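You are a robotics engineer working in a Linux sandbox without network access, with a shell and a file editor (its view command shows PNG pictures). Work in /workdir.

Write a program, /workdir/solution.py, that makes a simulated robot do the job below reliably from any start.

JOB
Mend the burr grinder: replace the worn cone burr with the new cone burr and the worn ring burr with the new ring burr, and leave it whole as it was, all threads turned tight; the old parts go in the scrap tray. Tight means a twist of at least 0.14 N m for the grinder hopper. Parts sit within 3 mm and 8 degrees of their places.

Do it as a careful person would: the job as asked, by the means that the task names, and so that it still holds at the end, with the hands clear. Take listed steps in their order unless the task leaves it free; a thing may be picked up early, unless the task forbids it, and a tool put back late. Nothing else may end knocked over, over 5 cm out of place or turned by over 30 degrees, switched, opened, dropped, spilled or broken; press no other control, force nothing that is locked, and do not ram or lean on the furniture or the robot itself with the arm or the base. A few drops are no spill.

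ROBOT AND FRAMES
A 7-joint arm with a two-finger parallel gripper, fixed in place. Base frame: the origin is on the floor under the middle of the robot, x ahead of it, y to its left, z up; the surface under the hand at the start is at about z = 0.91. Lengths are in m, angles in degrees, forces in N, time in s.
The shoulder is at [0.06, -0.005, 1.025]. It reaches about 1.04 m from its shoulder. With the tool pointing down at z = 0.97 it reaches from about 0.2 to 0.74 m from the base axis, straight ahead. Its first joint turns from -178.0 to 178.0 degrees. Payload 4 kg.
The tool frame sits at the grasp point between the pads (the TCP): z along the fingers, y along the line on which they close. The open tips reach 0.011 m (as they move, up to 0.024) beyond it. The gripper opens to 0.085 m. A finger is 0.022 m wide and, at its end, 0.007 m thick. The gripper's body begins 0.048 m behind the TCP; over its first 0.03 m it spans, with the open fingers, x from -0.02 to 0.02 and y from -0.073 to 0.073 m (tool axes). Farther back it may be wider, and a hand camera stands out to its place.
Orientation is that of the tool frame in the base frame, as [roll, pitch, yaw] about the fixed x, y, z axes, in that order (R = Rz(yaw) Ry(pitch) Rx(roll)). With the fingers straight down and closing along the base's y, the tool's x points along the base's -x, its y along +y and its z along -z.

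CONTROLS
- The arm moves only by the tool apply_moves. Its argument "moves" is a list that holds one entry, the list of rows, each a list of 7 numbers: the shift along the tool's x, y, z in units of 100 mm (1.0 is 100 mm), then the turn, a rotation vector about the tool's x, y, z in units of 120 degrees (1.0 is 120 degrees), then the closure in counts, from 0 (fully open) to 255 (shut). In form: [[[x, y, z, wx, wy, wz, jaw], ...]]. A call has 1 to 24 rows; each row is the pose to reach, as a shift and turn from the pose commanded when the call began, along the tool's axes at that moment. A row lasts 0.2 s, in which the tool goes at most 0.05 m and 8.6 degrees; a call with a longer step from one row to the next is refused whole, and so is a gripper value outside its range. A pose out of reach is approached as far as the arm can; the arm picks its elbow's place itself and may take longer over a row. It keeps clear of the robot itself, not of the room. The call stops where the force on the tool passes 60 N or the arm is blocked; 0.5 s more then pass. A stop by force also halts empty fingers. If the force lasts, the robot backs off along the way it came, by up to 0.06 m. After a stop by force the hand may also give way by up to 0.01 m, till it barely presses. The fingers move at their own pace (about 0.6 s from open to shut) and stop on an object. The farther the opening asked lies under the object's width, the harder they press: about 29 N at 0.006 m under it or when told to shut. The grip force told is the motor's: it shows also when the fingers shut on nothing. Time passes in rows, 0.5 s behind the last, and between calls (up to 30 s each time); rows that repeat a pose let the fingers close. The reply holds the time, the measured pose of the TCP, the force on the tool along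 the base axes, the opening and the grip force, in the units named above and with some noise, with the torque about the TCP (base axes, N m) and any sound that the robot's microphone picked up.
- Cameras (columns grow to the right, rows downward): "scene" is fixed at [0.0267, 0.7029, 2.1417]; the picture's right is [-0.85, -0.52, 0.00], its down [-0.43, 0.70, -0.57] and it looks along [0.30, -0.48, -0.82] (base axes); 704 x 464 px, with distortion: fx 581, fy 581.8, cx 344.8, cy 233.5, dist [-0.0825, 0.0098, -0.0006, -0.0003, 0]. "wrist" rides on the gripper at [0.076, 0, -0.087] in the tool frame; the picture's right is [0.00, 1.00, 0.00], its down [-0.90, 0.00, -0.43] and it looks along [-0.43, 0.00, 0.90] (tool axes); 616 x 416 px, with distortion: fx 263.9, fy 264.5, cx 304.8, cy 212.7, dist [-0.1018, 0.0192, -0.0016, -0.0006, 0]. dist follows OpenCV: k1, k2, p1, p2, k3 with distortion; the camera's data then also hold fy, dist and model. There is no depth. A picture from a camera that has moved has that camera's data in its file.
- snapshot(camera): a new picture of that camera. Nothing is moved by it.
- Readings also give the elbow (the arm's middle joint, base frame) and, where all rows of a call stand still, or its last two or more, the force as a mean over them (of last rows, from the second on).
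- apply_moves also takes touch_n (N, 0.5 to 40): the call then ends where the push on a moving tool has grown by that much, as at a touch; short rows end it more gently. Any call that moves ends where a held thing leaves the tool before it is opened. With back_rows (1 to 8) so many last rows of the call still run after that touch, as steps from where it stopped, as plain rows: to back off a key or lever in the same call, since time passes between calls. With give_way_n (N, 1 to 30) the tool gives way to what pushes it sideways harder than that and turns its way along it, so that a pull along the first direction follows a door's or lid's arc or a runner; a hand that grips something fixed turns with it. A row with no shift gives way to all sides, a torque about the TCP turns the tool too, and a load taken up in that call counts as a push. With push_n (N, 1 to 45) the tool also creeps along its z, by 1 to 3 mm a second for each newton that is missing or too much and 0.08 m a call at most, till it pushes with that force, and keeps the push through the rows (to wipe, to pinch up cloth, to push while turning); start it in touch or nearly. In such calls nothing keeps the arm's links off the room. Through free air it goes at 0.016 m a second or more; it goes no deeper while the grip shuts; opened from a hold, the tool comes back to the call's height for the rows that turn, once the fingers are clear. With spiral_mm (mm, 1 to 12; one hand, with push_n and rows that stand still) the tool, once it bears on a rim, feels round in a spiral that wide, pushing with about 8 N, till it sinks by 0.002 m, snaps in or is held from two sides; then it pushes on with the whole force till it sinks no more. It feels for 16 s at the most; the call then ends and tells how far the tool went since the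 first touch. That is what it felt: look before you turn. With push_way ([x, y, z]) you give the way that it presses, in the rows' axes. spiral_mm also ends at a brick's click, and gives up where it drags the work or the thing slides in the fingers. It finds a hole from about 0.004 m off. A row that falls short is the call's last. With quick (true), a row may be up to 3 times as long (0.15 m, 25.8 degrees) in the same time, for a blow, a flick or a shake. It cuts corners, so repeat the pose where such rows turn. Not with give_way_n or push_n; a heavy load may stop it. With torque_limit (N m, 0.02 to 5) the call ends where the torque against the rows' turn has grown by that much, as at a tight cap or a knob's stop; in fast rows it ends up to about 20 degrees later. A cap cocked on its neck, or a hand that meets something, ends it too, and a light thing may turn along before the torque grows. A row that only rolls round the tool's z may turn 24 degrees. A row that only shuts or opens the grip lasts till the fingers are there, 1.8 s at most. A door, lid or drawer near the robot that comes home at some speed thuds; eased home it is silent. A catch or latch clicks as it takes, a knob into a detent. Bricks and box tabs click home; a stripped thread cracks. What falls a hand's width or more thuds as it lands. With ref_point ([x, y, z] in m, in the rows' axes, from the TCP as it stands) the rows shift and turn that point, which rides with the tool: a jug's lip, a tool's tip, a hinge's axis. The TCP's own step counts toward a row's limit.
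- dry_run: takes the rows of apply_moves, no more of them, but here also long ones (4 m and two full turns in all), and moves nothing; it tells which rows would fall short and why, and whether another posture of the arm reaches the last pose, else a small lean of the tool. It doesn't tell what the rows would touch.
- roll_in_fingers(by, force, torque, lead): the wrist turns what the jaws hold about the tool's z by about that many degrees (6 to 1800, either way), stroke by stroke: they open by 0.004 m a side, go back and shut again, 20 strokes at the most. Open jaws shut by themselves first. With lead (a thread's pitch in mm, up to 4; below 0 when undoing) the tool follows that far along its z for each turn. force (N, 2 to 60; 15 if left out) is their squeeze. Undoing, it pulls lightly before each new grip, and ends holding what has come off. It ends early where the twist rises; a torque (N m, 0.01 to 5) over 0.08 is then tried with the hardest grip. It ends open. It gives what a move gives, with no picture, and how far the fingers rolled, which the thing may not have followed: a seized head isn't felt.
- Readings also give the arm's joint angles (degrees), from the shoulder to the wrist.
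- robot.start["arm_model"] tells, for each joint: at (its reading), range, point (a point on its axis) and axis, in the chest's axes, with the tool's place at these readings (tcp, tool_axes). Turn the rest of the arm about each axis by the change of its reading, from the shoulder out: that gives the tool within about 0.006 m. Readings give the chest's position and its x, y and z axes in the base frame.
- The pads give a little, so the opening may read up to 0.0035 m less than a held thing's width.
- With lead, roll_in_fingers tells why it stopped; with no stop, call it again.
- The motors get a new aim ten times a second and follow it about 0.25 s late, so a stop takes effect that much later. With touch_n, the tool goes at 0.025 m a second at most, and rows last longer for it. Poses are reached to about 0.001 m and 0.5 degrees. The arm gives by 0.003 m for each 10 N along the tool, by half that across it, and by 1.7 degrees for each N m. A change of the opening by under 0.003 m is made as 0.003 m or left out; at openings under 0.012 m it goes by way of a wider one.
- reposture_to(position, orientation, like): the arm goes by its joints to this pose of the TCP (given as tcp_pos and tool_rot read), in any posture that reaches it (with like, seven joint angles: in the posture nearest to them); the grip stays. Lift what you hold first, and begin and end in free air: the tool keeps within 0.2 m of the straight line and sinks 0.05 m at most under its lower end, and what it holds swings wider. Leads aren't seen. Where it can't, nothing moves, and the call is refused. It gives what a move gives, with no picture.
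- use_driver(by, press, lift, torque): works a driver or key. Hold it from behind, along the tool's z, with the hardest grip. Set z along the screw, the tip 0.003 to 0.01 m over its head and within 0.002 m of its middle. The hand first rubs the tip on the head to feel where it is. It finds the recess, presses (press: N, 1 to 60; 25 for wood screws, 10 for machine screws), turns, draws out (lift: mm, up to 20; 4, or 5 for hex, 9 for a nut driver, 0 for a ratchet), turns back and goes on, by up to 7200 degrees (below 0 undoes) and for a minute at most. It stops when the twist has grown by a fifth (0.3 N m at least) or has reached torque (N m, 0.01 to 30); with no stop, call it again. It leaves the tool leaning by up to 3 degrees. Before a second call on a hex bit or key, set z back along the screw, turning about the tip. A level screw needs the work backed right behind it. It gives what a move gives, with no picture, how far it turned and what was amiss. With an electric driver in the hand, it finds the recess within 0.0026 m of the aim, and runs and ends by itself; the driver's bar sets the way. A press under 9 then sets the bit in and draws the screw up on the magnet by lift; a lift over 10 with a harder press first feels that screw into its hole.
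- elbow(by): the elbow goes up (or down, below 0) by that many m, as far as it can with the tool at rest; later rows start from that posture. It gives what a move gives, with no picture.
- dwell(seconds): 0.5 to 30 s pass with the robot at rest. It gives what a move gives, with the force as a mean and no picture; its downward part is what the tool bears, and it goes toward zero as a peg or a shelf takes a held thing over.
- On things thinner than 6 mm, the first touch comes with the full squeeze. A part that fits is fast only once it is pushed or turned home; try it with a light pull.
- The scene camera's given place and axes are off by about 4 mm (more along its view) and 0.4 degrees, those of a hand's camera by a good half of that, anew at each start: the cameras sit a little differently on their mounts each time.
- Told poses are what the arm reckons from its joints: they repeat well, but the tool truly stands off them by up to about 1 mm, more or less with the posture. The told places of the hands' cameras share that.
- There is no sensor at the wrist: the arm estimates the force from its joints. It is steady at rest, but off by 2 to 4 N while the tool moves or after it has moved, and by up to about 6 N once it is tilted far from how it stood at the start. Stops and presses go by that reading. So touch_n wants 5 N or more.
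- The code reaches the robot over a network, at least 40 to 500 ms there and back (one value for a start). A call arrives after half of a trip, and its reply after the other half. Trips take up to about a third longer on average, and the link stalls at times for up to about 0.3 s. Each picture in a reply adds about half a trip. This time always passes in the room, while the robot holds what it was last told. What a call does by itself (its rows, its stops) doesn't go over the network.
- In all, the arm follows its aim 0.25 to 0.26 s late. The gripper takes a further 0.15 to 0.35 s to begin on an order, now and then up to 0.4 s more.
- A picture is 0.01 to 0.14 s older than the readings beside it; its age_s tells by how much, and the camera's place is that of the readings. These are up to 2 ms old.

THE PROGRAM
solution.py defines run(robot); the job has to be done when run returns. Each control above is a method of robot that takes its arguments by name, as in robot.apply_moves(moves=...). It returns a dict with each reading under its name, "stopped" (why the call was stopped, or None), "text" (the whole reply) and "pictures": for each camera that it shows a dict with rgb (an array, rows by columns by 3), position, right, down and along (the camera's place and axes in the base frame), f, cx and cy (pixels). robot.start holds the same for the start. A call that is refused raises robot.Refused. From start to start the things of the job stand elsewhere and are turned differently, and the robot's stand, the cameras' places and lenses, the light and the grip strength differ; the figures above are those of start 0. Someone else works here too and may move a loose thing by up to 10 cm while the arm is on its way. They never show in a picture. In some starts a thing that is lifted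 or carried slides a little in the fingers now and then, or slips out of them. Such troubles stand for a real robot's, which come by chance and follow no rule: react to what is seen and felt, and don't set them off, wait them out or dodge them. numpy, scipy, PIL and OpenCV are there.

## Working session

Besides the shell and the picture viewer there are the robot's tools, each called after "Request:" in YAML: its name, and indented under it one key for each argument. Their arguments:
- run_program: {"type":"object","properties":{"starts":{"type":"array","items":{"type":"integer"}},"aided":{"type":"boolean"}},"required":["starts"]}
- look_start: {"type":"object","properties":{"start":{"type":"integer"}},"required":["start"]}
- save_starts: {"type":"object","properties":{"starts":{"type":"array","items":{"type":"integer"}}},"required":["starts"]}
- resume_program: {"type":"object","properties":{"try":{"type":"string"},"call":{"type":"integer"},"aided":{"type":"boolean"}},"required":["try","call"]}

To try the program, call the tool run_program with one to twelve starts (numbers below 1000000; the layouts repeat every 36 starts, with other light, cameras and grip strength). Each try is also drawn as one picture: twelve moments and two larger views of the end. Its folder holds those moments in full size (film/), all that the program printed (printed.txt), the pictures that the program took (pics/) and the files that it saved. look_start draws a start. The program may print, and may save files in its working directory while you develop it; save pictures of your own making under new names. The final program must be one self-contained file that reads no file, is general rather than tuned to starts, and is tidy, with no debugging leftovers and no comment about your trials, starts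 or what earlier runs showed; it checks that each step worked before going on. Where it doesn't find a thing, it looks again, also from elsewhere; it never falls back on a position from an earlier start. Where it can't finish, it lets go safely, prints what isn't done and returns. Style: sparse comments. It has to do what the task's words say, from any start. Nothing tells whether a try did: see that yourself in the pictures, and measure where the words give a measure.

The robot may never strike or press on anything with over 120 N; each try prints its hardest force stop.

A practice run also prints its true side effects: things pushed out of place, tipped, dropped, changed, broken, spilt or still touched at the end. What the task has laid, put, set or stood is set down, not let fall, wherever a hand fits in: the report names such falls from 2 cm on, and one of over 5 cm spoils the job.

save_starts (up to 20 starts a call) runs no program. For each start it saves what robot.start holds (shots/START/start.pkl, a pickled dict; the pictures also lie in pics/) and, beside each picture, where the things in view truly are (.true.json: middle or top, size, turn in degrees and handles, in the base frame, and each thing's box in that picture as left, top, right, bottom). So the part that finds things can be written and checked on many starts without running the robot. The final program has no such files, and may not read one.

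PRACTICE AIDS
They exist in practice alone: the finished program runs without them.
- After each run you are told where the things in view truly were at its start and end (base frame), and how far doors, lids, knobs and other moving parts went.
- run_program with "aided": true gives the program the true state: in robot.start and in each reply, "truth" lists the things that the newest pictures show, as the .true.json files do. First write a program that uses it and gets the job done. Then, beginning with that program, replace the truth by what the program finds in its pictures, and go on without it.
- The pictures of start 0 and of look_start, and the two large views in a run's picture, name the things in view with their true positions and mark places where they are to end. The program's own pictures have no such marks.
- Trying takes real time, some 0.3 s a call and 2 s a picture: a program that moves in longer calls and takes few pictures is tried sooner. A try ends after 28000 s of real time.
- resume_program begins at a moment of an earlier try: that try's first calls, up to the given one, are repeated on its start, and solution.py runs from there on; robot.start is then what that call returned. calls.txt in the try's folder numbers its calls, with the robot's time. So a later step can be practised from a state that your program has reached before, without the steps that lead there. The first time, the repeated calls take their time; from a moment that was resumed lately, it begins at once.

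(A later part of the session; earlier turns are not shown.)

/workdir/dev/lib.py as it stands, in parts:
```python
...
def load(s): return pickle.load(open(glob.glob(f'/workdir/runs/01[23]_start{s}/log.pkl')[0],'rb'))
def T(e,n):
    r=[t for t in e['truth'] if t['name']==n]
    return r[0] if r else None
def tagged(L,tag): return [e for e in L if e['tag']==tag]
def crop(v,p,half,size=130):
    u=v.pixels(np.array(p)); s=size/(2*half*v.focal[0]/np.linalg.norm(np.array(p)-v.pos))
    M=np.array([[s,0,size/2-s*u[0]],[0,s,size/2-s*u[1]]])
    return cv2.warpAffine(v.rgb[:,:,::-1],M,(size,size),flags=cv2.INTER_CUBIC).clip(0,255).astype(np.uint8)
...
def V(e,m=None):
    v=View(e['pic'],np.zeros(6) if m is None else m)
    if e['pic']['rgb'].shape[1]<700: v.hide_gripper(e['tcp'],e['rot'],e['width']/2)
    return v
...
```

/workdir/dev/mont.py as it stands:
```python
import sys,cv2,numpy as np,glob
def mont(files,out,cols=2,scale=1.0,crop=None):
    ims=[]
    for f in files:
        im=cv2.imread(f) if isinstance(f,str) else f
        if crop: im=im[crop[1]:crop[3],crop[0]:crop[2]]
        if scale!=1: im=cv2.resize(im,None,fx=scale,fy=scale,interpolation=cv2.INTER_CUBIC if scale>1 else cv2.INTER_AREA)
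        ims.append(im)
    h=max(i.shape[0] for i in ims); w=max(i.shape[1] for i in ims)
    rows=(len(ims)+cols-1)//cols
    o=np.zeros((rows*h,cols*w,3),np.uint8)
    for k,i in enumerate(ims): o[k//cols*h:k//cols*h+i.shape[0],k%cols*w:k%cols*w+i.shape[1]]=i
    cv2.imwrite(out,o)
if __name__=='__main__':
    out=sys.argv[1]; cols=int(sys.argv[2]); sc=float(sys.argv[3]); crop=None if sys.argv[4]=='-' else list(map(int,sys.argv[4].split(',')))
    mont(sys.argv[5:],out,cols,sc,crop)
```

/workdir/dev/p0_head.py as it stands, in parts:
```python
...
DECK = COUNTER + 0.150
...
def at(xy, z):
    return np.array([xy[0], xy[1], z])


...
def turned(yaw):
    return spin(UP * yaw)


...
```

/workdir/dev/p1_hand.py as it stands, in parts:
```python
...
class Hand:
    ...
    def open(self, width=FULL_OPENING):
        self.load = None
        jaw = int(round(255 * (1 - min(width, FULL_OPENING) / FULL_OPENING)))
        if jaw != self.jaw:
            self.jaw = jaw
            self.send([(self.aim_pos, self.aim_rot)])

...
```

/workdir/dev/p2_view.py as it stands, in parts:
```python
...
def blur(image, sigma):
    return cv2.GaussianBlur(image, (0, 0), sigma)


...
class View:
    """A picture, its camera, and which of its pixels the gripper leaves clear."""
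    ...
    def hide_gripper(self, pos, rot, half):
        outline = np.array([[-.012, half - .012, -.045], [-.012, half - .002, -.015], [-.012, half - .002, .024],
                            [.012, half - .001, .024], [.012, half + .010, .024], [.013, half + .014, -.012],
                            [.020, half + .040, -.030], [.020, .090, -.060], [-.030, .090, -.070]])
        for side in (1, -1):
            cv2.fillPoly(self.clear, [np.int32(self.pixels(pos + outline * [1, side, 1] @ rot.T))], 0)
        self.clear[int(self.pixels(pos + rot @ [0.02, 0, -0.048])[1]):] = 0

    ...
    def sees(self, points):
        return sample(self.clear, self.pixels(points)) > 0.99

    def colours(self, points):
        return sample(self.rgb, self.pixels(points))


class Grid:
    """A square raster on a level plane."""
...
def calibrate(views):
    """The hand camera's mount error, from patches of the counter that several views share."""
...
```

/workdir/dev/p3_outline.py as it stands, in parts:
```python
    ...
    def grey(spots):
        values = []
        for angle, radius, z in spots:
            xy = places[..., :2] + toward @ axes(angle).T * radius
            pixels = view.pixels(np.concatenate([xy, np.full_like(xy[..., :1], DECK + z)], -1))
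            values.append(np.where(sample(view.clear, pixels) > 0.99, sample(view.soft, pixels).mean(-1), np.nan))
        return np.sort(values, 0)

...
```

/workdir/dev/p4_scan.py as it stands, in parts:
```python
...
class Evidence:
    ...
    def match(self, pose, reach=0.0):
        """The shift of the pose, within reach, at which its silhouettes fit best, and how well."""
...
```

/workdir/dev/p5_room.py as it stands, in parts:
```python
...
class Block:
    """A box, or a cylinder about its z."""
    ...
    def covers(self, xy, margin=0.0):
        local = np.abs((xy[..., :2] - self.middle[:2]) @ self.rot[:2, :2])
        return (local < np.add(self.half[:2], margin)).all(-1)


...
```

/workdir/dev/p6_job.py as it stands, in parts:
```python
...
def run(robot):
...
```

View /workdir/runs/015_start1/film.png

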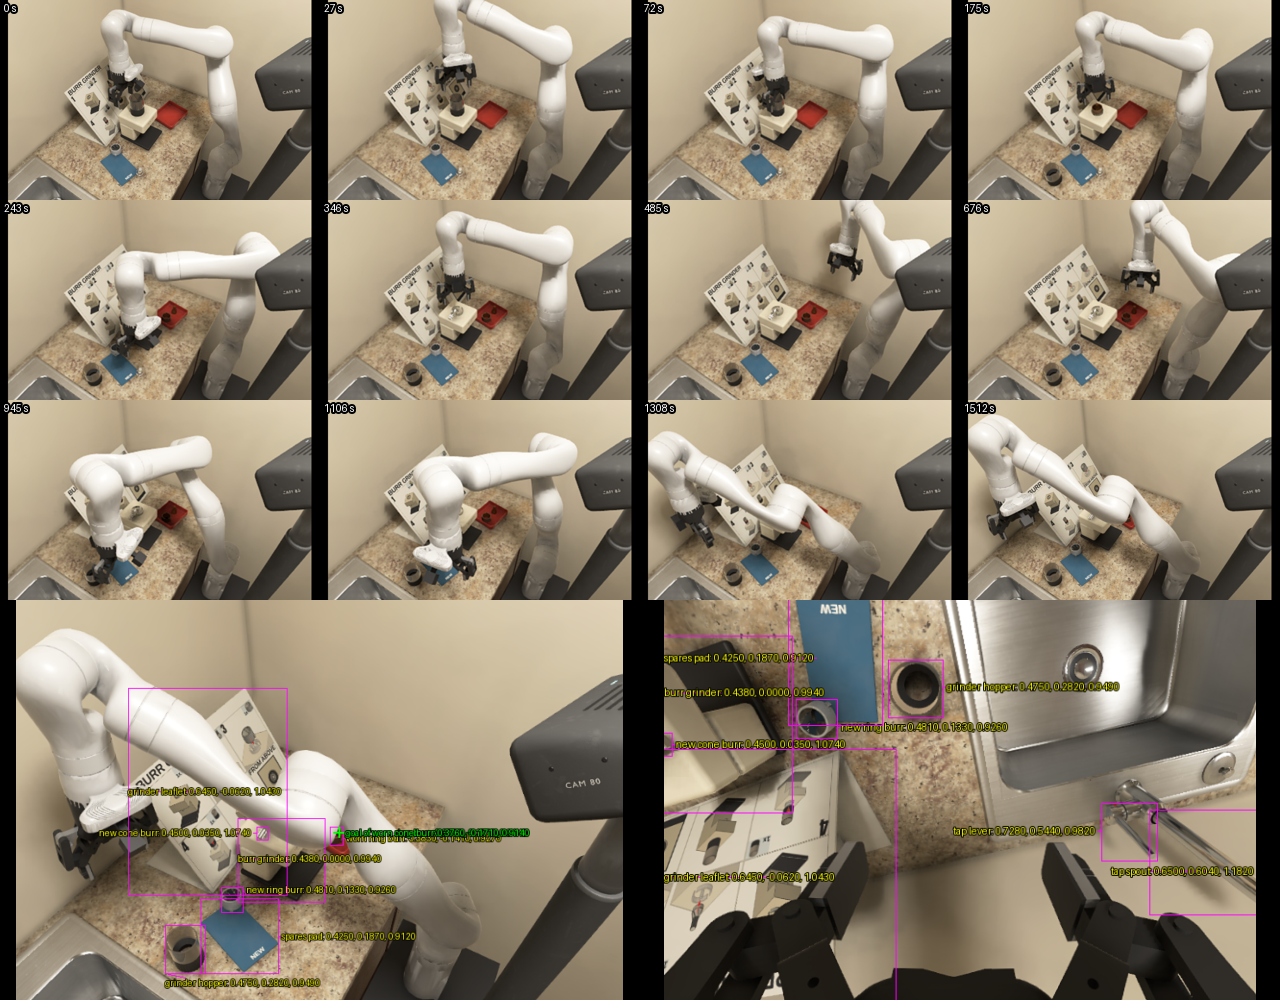

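```bash
cd /workdir && cat >> dev/lib.py <<'E'
def rec(run):
    d=glob.glob(f'/workdir/runs/{run}*')[0] if not run.startswith('/') else run
    R=pickle.load(open(d+'/rec.pkl','rb')); files=sorted(glob.glob(d+'/pics/*.png')); return d,R,files
E
ls runs/015_start1/pics | head -12; cat > /tmp/a.py <<'E'
exec(open('dev/lib.py').read())
d,R,files=rec('015')
print(len(files),sum(n=='snapshot' for n,_,_ in R))
for k in list(range(0,150,8))+list(range(150,664,22)):
    n,kw,r=R[k]
    if 'elbow' in r: print(k,np.array(r['joint angles']).round(0),np.array(r['elbow']),np.array(r['tcp_pos']))
print(R[7][2].keys())
E
python /tmp/a.py
```

```text
000_scene.json
000_scene.png
000_wrist.json
000_wrist.png
002_scene.json
002_scene.png
006_scene.json
006_scene.png
008_scene.json
008_scene.png
010_wrist.json
010_wrist.png
284 282
0 [-29.  24. -52.  69.  19.  95. 161.] [ 0.2  -0.09  1.41] [0.5  0.02 1.13]
8 [  -1.   10.   -3.   65.    0.  105. -135.] [ 0.14 -0.01  1.44] [0.44 0.01 1.21]
16 [-55.   8. -27.  69.   3. 104. 132.] [ 0.09 -0.05  1.44] [ 0.36 -0.19  1.21]
40 [-41.  18. -57.  81.  15.  89.  45.] [ 0.15 -0.09  1.43] [ 0.45 -0.    1.11]
48 [ 16.  30. -38.  48.  20. 106.  -2.] [0.26 0.05 1.39] [0.48 0.27 1.17]
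56 [   1.   11.   -0.   79.   -0.   90. -129.] [ 0.14 -0.    1.44] [0.45 0.01 1.13]
72 [-22.   5.   2.  80.  -0.  95. -59.] [ 0.09 -0.02  1.44] [ 0.38 -0.14  1.16]
88 [-42.   8. -11.  80.   1.  92. 118.] [ 0.1  -0.04  1.44] [ 0.37 -0.2   1.14]
104 [   5.    2.  -27.   94.    1.   84. -136.] [ 0.07 -0.    1.44] [0.34 0.17 1.1 ]
112 [  2.   8. -34. 111.   4.  63. -87.] [ 0.11 -0.01  1.44] [0.33 0.17 0.99]
128 [-14.   3. -61.  94.   3.  84. -47.] [ 0.07 -0.01  1.45] [0.28 0.22 1.1 ]
136 [-47.  23. -73.  76.  22.  96.  68.] [ 0.16 -0.12  1.41] [0.45 0.   1.14]
144 [-40.  20. -65.  68.  19. 102.  53.] [ 0.16 -0.1   1.42] [0.45 0.01 1.18]
150 [-41.  18. -58.  78.  15.  92.  30.] [ 0.15 -0.09  1.43] [0.45 0.   1.13]
370 [ 81.   2. 135.  85.  -1.  96. -40.] [0.08 0.01 1.45] [ 0.27 -0.24  1.17]
392 [149. -20.  91.  79.  20. 100. -66.] [ 0.18 -0.06  1.42] [0.36 0.19 1.17]
414 [176. -28.  92.  73.  29. 104. 108.] [ 0.25 -0.    1.4 ] [0.32 0.3  1.17]
436 [-1. -6. -1. 89. -0. 97. 46.] [ 0.02 -0.01  1.44] [0.33 0.   1.17]
458 [  -2.   20.   32.   61.  -11.  102. -126.] [ 0.21 -0.01  1.42] [ 0.48 -0.16  1.17]
480 [ -6.  33. -66.  54.  32. 108. 113.] [ 0.28 -0.03  1.38] [0.49 0.18 1.17]
502 [-66.  -6. -39. 100.  -4.  86.  52.] [0.03 0.04 1.44] [ 0.31 -0.1   1.11]
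612 [-160.   -6.  -99.   82.   -6.   97.   56.] [0.11 0.03 1.44] [ 0.27 -0.24  1.17]
634 [-113.   -9. -134.   76.   -6.   97.   56.] [0.07 0.07 1.44] [0.36 0.19 1.17]
656 [-142.  -42. -144.   23.  -27.  118. -125.] [0.28 0.19 1.33] [0.53 0.3  1.17]
dict_keys(['stopped', 'text', 'taken', 'truth', 'pictures'])
```

```bash
cd /workdir && cat >> dev/lib.py <<'E'
def full(run):
    """records with pictures restored; index = call number"""
    d,R,files=rec(run); files=[f for f in files if not f.split('/')[-1].startswith('000_')]
    files.sort(key=lambda f:int(f.split('/')[-1].split('_')[0])); it=iter(files); last=R[0][2]
    for n,kw,r in R[1:]:
        if n=='snapshot':
            for p in r['pictures'].values(): p['file']=next(it)
            r['hand']=last
        elif 'tcp_pos' in r: last=r
    return R
def rview(R,k,mount=np.zeros(6)):
    r=R[k][2]; (cam,p),=r['pictures'].items(); p=dict(p,rgb=cv2.imread(p['file'])[:,:,::-1]); v=View(p,mount); h=r['hand']
    v.tcp=np.array(h['tcp_pos']); v.tool=Rotation.from_euler('xyz',h['tool_rot'],degrees=True).as_matrix()
    if cam=='wrist': v.hide_gripper(v.tcp,v.tool,h['grip_width']/2)
    v.truth={t['name']:t for t in r.get('truth') or [] if 'size' in t}
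    return v
def rround(R,k):
    """the round that ends at call k"""
    ks=[i for i in range(k+1) if R[i][0]=='snapshot'][-4:]; vs=[rview(R,i) for i in ks]; calibrate(vs); return vs
E
grep -n "fell short" -B3 runs/015_start1/trace.txt | cut -c1-200; cat > /tmp/a.py <<'E'
exec(open('dev/lib.py').read())
R=full('015'); ims=[]
for k in (134,137):
    v=rview(R,k); im=np.uint8(v.rgb[:,:,::-1]*(0.6+0.4*v.clear[...,None])); ims.append(cv2.resize(im[170:330,225:385],None,fx=2.25,fy=2.25))
for k in (134,137):
    v=rview(R,k); im=np.uint8(v.rgb[:,:,::-1]); ims.append(cv2.resize(im[170:330,225:385],None,fx=2.25,fy=2.25))
for kk in (155,164):
  for v in rround(R,kk): ims.append(crop(v,[0.45,0.0,1.07],0.08,360))
mont(ims,'v/a.png',4,1)
E
python /tmp/a.py
```

```text
166- 413  940.7     find_tray: False 
167- 413  940.7     survey: at G[-180.1, 280.1] z1170 
168-                    hopper [478.7, 280.8, 945.6] tilt 0>0 sc 1.63 steady err [3.7, -1.2, -3.4] true tilt 0 yaw 64.0
169: 414  945.3     !! Mishap in survey: the arm fell short
```

View /workdir/v/a.png

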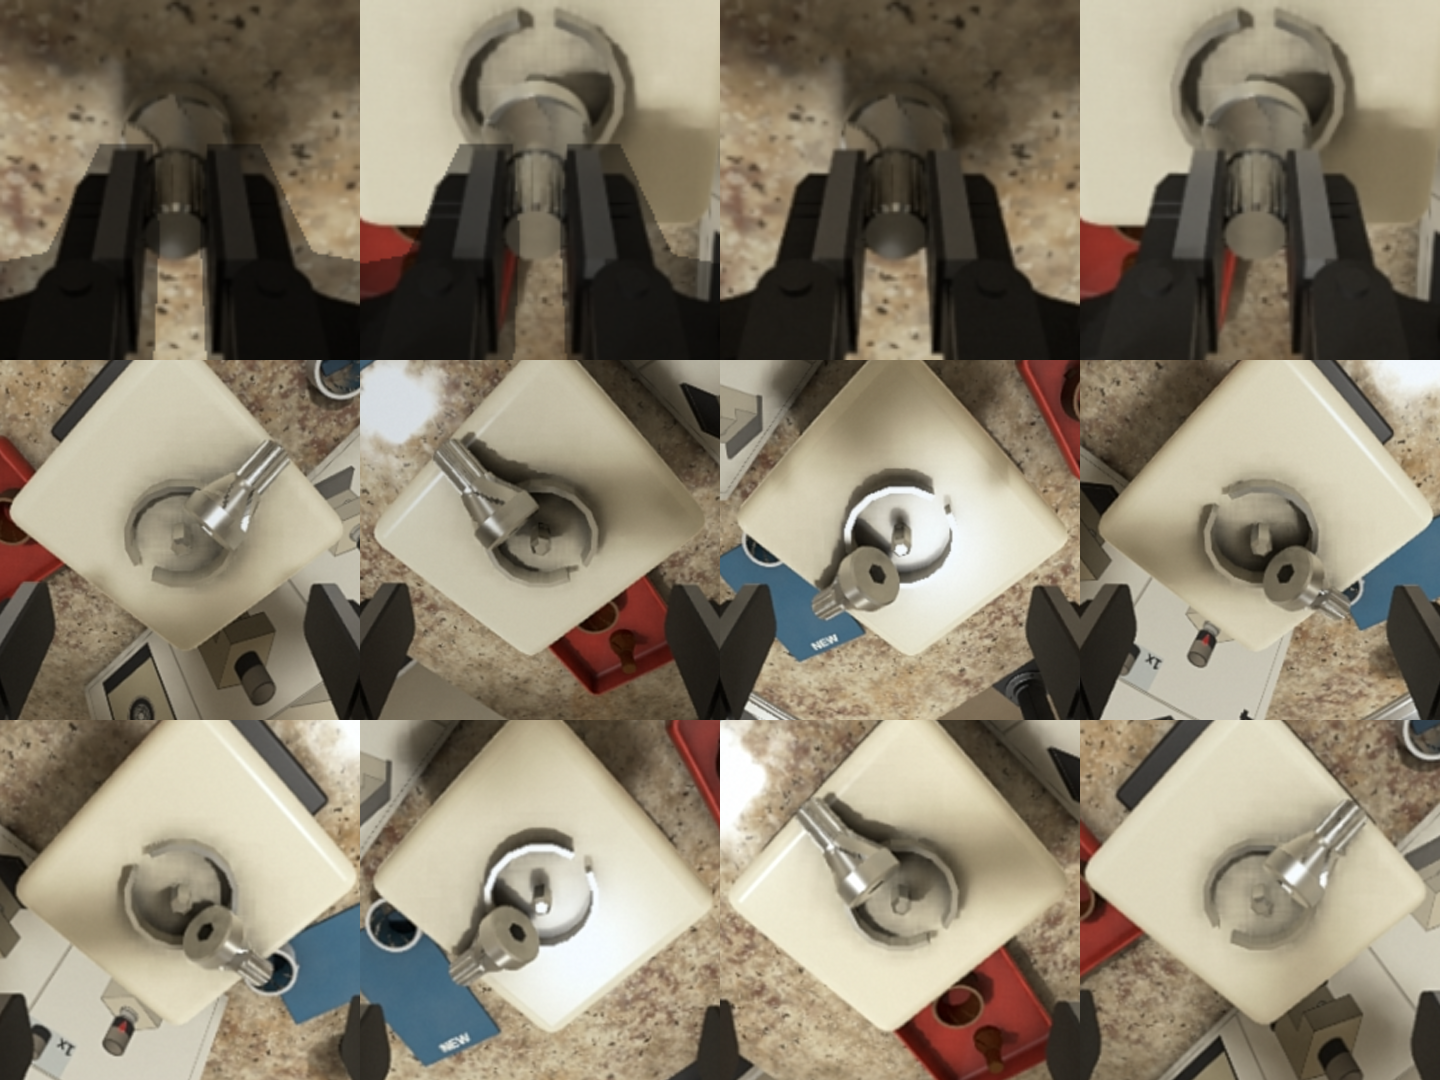

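```bash
cd /workdir && python - <<'E'
import glob,re,numpy as np
for f in sorted(glob.glob('runs/01[23]_*/printed.txt')):
    prev=None
    for l in open(f):
        m=re.match(r'(.*?) ([\d.]+) inhand \[(.*)\] yaw (\S+) tilt (\S+) w (\S+)',l)
        if not m: continue
        tag=m[1]; p=np.array(m[3].split(),float); y=float(m[4])
        if prev and not tag.startswith('gripped') and tag.split()[0] in('held','over','tray') and prev[0].split()[0] in('gripped','held','tray') and tag.split()[1:3]!=['x']:
            d=p-prev[1]
            if 1.4<np.linalg.norm(d)<15 or (2.5<abs((y-prev[2]+180)%360-180)<20 and np.linalg.norm(d)<15): print(f[5:16],prev[0],'->',tag,d.round(1),round((y-prev[2]+180)%360-180,1),'tilt',prev[3],m[5])
        prev=(tag,p,y,m[5])
E
```

```text
012_start1/ held worn ring burr -> tray worn ring burr [-0.1 -0.8 -1.4] 0.0 tilt 0 0
012_start1/ tray worn cone burr -> tray low worn cone burr [ 1.3 -0.5 -0.5] 0.0 tilt 0 0
012_start1/ held new cone burr -> over new cone burr [ 0.2 -0.5  1.9] -0.1 tilt 1 1
013_start2/ held new ring burr -> held new ring burr [-1.2  0.4  3.2] -3.1 tilt 0 0
013_start20 gripped new cone burr -> held new cone burr [-0.4  0.4  1.9] -3.0 tilt 0 0
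013_start20 held new ring burr -> held new ring burr [-1.2  0.2  1.1] -4.0 tilt 0 0
013_start23 held worn ring burr -> tray worn ring burr [ 0.3 -0.2 -1.5] 0.0 tilt 0 0
013_start23 tray worn ring burr -> tray low worn ring burr [-1.5  0.5  0.7] 0.0 tilt 0 0
013_start23 held worn cone burr -> tray worn cone burr [0.2 0.2 0. ] 3.8 tilt 0 0
013_start35 held hopper -> held hopper [ 0.7  0.6 -1.5] -0.1 tilt 1 1
013_start35 gripped worn cone -> held worn cone burr [-0.7  0.7  0.4] 4.0 tilt 0 0
013_start35 held worn cone burr -> tray worn cone burr [ 0.3 -1.5  0.2] 0.0 tilt 0 0
013_start35 tray worn cone burr -> tray low worn cone burr [0.9 0.9 0.8] 0.1 tilt 0 0
013_start35 held new cone burr -> held new cone burr [0.8 0.2 3.4] -9.1 tilt 1 0
013_start35 held new ring burr -> held new ring burr [ 0.4 -1.4 -0.1] 0.0 tilt 5 4
013_start35 held new ring burr -> held new ring burr [1.3 0.3 0.9] 0.9 tilt 5 0
013_start35 gripped grinder hopper -> held grinder hopper [-0.3 -0.8  0.6] -3.0 tilt 0 0
013_start35 held grinder hopper -> held grinder hopper [-0.7 -0.4 -0.9] -2.7 tilt 0 0
013_start35 held grinder hopper -> over grinder hopper [-0.5  0.8  2.3] 0.0 tilt 0 0
013_start5/ held hopper -> held hopper [-0.5 -1.4 -0.4] -0.1 tilt 0 0
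013_start5/ held worn ring burr -> tray worn ring burr [-0.1 -0.7 -1.7] -0.2 tilt 0 0
013_start5/ held new cone burr -> over new cone burr [-0.6  1.4  1.9] 0.0 tilt 0 0
013_start6/ held hopper -> held hopper [ 1.9 -0.5  0.5] -4.1 tilt 0 0
013_start6/ held new ring burr -> over new ring burr [ 0.7 -0.  -1.4] -0.8 tilt 0 18
013_start7/ held worn ring burr -> tray worn ring burr [ 0.  -1.4  1.6] 4.0 tilt 0 0
013_start7/ tray worn cone burr -> tray low worn cone burr [ 1.1 -0.9  0.7] 0.0 tilt 0 0
013_start7/ held new ring burr -> over new ring burr [-0.3  0.5 -4.2] 0.0 tilt 89 90
013_start8/ tray worn ring burr -> tray low worn ring burr [-1.4  0.2 -0.2] 0.0 tilt 0 0
013_start9/ held hopper -> held hopper [0.3 0.8 0.2] 5.0 tilt 0 0
013_start9/ gripped new ring burr -> held new ring burr [-0.5 -0.6  1.1] -4.0 tilt 0 0
```

```bash
cd /workdir && cat > /tmp/a.py <<'E'
exec(open('dev/lib.py').read())
R=full('015'); ims=[]
L=load(6)
sets=[(v,np.array([.45,0]),0) for v in rround(R,164)]+[(V(tagged(L,t)[0]),np.array(T(L[0],'grinder hopper')['centre'][:2]),T(L[0],'burr grinder')['yaw']+90) for t in ('after cone','after ring')]
for v,c,yaw in sets:
    top=Block(at(c,DECK-0.075),(0.0625,0.058,0.075),turned(yaw)); grid=Grid(c,0.075,0.001,DECK)
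    seen=top.covers(grid.xy,-0.006)&v.sees(grid.points)
    log=np.log(blur(v.colours(grid.points),0.8)+3); grey=log.mean(2)
    tint=log-np.median(log[seen&(grey>=np.median(grey[seen]))],0); dark,warm=-tint.mean(2),tint[...,1]-tint[...,2]
    g=np.hypot(*np.gradient(grey))
    cm=lambda x:cv2.applyColorMap(np.uint8(np.clip(x,0,1)*255),cv2.COLORMAP_JET)*seen[...,None].astype(np.uint8)
    a=0.3*dark-warm
    rough=cv2.morphologyEx(np.float32(g),cv2.MORPH_CLOSE,cv2.getStructuringElement(cv2.MORPH_ELLIPSE,(9,9)))
    ims+=[np.uint8(v.colours(grid.points)[:,:,::-1]),cm(dark),cm(0.5+3*warm),cm(0.3+4*a),cm(g*8),cm(rough*8)]
mont(ims,'v/a.png',6,1.4)
E
python /tmp/a.py
```

```text
(no output)
```

View /workdir/v/a.png

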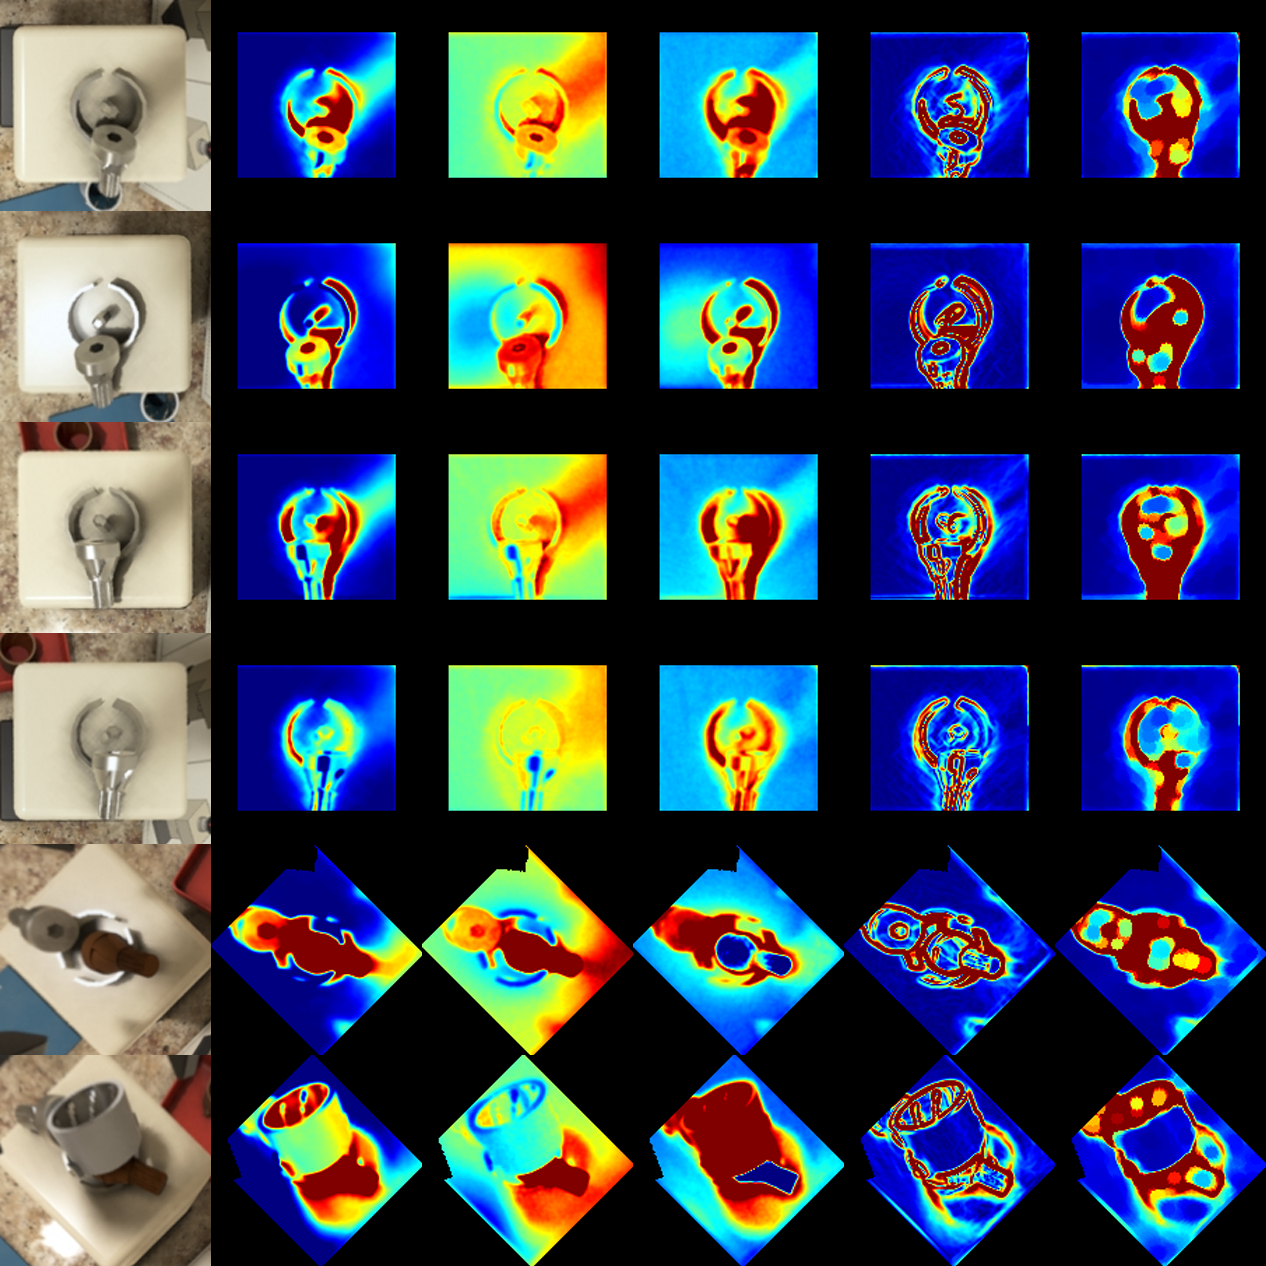

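```bash
cd /workdir && ls dev runs && cat dev/build.sh && cat dev/p0_head.py dev/p1*.py
```

```text
dev:
aided.py
base.py
build.sh
e1.py
e2.py
e3.py
e4.py
e5.py
e6.py
e7.py
e8.py
lib.py
mont.py
mounts.pkl
old_aided_solution.py
p0_head.py
p1_hand.py
p2_view.py
p3_outline.py
p4_scan.py
p5_room.py
p6_job.py
show.py
t1.py
t2.py
t3.py
t4.py
tail.py

runs:
003_start0
004_start0
005_start0
006_start0
007_start0
008_start0
009_start0
010_start0
011_start0
012_start1
013_start10
013_start13
013_start2
013_start20
013_start23
013_start32
013_start35
013_start5
013_start6
013_start7
013_start8
013_start9
014_start0
015_start1
#!/bin/bash
# build.sh [final | extra.py]
cd /workdir
if [ "$1" = final ]; then cat dev/p[0-9]_*.py > solution.py; else cat dev/p[0-9]_*.py dev/tail.py $1 > solution.py; fi
python -m py_compile solution.py && wc -l solution.py; rm -rf __pycache__
"""Replaces both burrs of the grinder, guided by the hand camera and by touch."""
from dataclasses import dataclass, replace
from functools import cached_property
from itertools import combinations, product

import cv2
import numpy as np
from scipy.optimize import least_squares, minimize
from scipy.spatial.transform import Rotation

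UP = np.array([0.0, 0.0, 1.0])
COUNTER = 0.910
DECK = COUNTER + 0.150
TRAVEL = DECK + 0.110

SHOULDER = np.array([0.06, 0.0, 1.025])
UPPER_ARM, FOREARM, WRIST = 0.4208, 0.3143, 0.3095
FULL_OPENING = 0.0851
PAD = 0.012


class Mishap(Exception):
    """A step went wrong; it may be tried again."""


def unit(degrees):
    a = np.radians(degrees)
    return np.array([np.cos(a), np.sin(a)])


def heading(v):
    return float(np.degrees(np.arctan2(v[1], v[0])))


def wrap(angle, period=360.0):
    return (angle + period / 2) % period - period / 2


def at(xy, z):
    return np.array([xy[0], xy[1], z])


def apart(a, b):
    """Distance on the level."""
    return float(np.hypot(a[0] - b[0], a[1] - b[1]))


def spin(vector):
    return Rotation.from_rotvec(vector, degrees=True).as_matrix()


def rotvec(matrix):
    return Rotation.from_matrix(matrix).as_rotvec(degrees=True)


def turned(yaw):
    return spin(UP * yaw)


def axes(yaw):
    """Columns: the direction yaw and the direction to its left."""
    return np.column_stack([unit(yaw), unit(yaw + 90)])


# ---------------------------------------------------------------- the arm

FLIP = np.diag([-1.0, 1.0, -1.0])


def bearing(p):
    return heading(p[:2] - SHOULDER[:2])


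def needed_lean(p, fingers):
    """The least outward swing of the fingers with which the arm reaches p."""
    swings = Rotation.from_rotvec(np.outer(np.arange(0, 60, 0.25), at(unit(bearing(p) - 90), 0)), degrees=True)
    fingers = swings.apply(fingers)
    wrist = p - WRIST * fingers - SHOULDER
    span = np.linalg.norm(wrist, axis=1)
    corner = np.arccos(np.clip((FOREARM**2 + span**2 - UPPER_ARM**2) / (2 * FOREARM * span), -1, 1))
    slope = np.arcsin(wrist[:, 2] / span) - corner
    outward = (wrist * fingers)[:, :2].sum(1) / np.hypot(wrist[:, 0], wrist[:, 1])
    bend = np.degrees(np.arccos(np.clip(outward * np.cos(slope) + fingers[:, 2] * np.sin(slope), -1, 1)))
    return swings[int(np.argmax((span < UPPER_ARM + FOREARM - 0.008) & (bend < 115)))].as_matrix()


@dataclass(frozen=True)
class Stance:
    """A tool pose. The camera looks toward yaw; tilt turns about that direction and about its left."""
    pos: np.ndarray
    yaw: float
    tilt: tuple = (0.0, 0.0)

    @classmethod
    def facing(cls, pos, yaw, tilt=(0.0, 0.0)):
        return cls(pos, bearing(pos) + (yaw - bearing(pos)) % 360, tilt)

    @property
    def twist(self):
        """The last joint's turn: its range is about 5 to 355."""
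        return self.yaw - bearing(self.pos)

    @cached_property
    def rot(self):
        rot = turned(self.yaw) @ spin(at(self.tilt, 0)) @ FLIP
        return needed_lean(self.pos, rot[:, 2]) @ rot

    def at_height(self, z):
        return replace(self, pos=at(self.pos, z))

    def raised(self, by):
        return replace(self, pos=self.pos + UP * by)

    def path_to(self, goal, count):
        """Even steps along an arc round the shoulder."""
        ends = [[bearing(s.pos), apart(s.pos, SHOULDER), s.pos[2], s.twist, *s.tilt] for s in (self, goal)]
        return [Stance(at(SHOULDER[:2] + unit(angle) * reach, z), angle + twist, tuple(tilt))
                for angle, reach, z, twist, *tilt in np.linspace(*ends, count + 1)[1:]]


def finger_length(width):
    """How far the fingertips reach beyond the TCP."""
    return float(np.interp(width, [0.014, 0.044, 0.060, 0.072, 0.085], [0.024, 0.0225, 0.020, 0.0165, 0.011]))


def hand_spheres(width):
    """Rows of x, y, z in the tool frame and radius: the fingertips first, the wrist last."""
    half, tip = width / 2, finger_length(width)
    tips = [(x, side * (half + 0.004), z, 0.0045)
            for x, side, z in product((-0.007, 0, 0.007), (-1, 1), (tip - 0.0045, tip - 0.016))]
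    links = [(0, side * y, z, radius) for side in (-1, 1) for y, z, radius in
             ((half + 0.006, tip - 0.032, 0.012), (half / 2 + 0.027, tip - 0.052, 0.017), (0.053, -0.064, 0.020),
              (0.018, -0.068, 0.020), (0.048, -0.092, 0.022))]
    camera = [(0.076, y, -0.090, 0.023) for y in (-0.026, 0, 0.026)] + [(0.050, 0, -0.125, 0.025)]
    wrist = [(0, 0, -0.105, 0.040), (0, 0, -0.145, 0.042)] + [(0, 0, z, 0.050) for z in (-0.19, -0.25, -WRIST)]
    return np.array(tips + links + camera + wrist)


class Hand:
    """Moves the tool. It keeps track of the commanded pose that rows start from, and of what it holds."""

    def __init__(self, robot):
        self.robot, self.now = robot, robot.start
        self.jaw, self.load, self.load_width = 0, None, 0.0
        self.mount = np.zeros(6)
        self.resync()
        self.goal = self.stance

    @property
    def pos(self):
        return np.array(self.now["tcp_pos"], float)

    @property
    def rot(self):
        return Rotation.from_euler("xyz", self.now["tool_rot"], degrees=True).as_matrix()

    @property
    def width(self):
        return self.now["grip_width"]

    @property
    def stance(self):
        m = self.aim_rot @ FLIP
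        yaw = heading([m[0, 0] + m[1, 1], m[1, 0] - m[0, 1]])
        by_joint = self.now["joint angles"][6] + 180 + bearing(self.pos)
        return Stance(self.aim_pos, by_joint + wrap(yaw - by_joint), tuple(rotvec(turned(-yaw) @ m)[:2]))

    def resync(self):
        self.aim_pos, self.aim_rot, self.trust = self.pos, self.rot, 0

    def send(self, poses, **options):
        rows = [[*map(float, self.aim_rot.T @ (p - self.aim_pos) * 10), *map(float, rotvec(self.aim_rot.T @ r) / 120),
                 self.jaw] for p, r in poses]
        self.now = self.robot.apply_moves(moves=[rows], **options)
        stopped = self.now["stopped"] or ""
        self.aim_pos, self.aim_rot = poses[-1]
        if stopped or "push_n" in options:
            self.aim_pos = at(self.aim_pos, self.pos[2])
        shift, turn = self.pos - self.aim_pos, rotvec(self.rot @ self.aim_rot.T)
        if "measured one" in stopped or np.linalg.norm(shift) > 0.002 or np.linalg.norm(turn) > (0.6 if stopped else 1.2):
            self.resync()
        elif not options:
            # The tool lands round about the commanded pose, so a running mean recovers that.
            self.trust = min(self.trust + 1, 6)
            self.aim_pos = self.aim_pos + shift / (self.trust + 1)
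            self.aim_rot = spin(turn / (self.trust + 1)) @ self.aim_rot
        if self.load and ("left the tool" in stopped or self.width < self.load_width - 0.006):
            self.load = None
            raise Mishap("a part slipped out of the fingers")
        return stopped

    def route(self, goal, step):
        start = self.stance
        count = int(max(np.linalg.norm(goal.pos - start.pos) / step, abs(goal.yaw - start.yaw) / 8)) + 1
        for _ in range(25):
            poses = [(s.pos, s.rot) for s in start.path_to(goal, count)]
            steps = zip([(self.aim_pos, self.aim_rot)] + poses, poses)
            if all(np.linalg.norm(q - p) < 0.045 and np.linalg.norm(rotvec(a.T @ b)) < 8.2 for (p, a), (q, b) in steps):
                return poses
            count += 1 + count // 6
        raise Mishap("the arm has no smooth way there")

    def move(self, goal, step=0.035, **options):
        """Goes to the stance; tells why it stopped early, if it did."""
        self.goal = goal
        for _ in range(10):
            poses = self.route(goal, step)
            stopped = self.send(poses[:21], **options)
            if stopped or len(poses) <= 21:
                return stopped
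        return "the arm does not get there"

    def go(self, goal, step=0.035):
        stopped = self.move(goal, step)
        if stopped or np.linalg.norm(self.pos - goal.pos) > 0.006:
            raise Mishap(stopped or "the arm fell short")

    def rise(self, z):
        self.go(self.goal.at_height(z), 0.025)

    def settle(self, goal):
        """Goes to the stance and trims away what is left of the sideways error."""
        self.go(goal)
        for _ in range(3):
            if apart(self.pos, goal.pos) < 0.00025:
                break
            self.aim_pos = at(self.pos, self.aim_pos[2])
            self.move(goal)

    def feel(self, goal, force=7):
        """Creeps to the stance; tells whether something was met on the way."""
        return bool(self.move(goal, 0.005, touch_n=force))

    def open(self, width=FULL_OPENING):
        self.load = None
        jaw = int(round(255 * (1 - min(width, FULL_OPENING) / FULL_OPENING)))
        if jaw != self.jaw:
            self.jaw = jaw
            self.send([(self.aim_pos, self.aim_rot)])

    def shut(self):
        self.open(0.0)
        return self.width

    def hold(self, pose):
        """Notes where the gripped part is in the tool frame; the fingers have centred it between them."""
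        self.load = pose.moved(self.rot.T, -self.rot.T @ self.pos)
        self.load.middle[1] = 0
        self.load_width = self.width

    def press(self, force, rows, turn=0.0, wiggle=0.0, **options):
        """Pushes down, turning about the goal's place and circling round it."""
        poses = [(at(self.goal.pos[:2] + wiggle * unit(90 * k) * (k < rows), self.aim_pos[2]),
                  turned(turn * k / rows) @ self.aim_rot) for k in range(1, rows + 1)]
        stopped = self.send(poses, push_n=force, **options)
        self.goal = replace(self.goal, yaw=self.stance.yaw).at_height(self.pos[2])
        return stopped

    def roll(self, **arguments):
        self.load = None
        self.now = self.robot.roll_in_fingers(**arguments)
        self.resync()
        self.goal = replace(self.goal, pos=self.pos, yaw=self.stance.yaw)
        self.jaw = 255 if self.now["finger_force"] > 5 else int(255 * (1 - min(self.width / FULL_OPENING, 1)))
        return self.now["stopped"] or ""

    def look(self):
        view = View(self.robot.snapshot(camera="wrist")["pictures"]["wrist"], self.mount)
        view.hide_gripper(self.pos, self.rot, self.width / 2)
        return view
```

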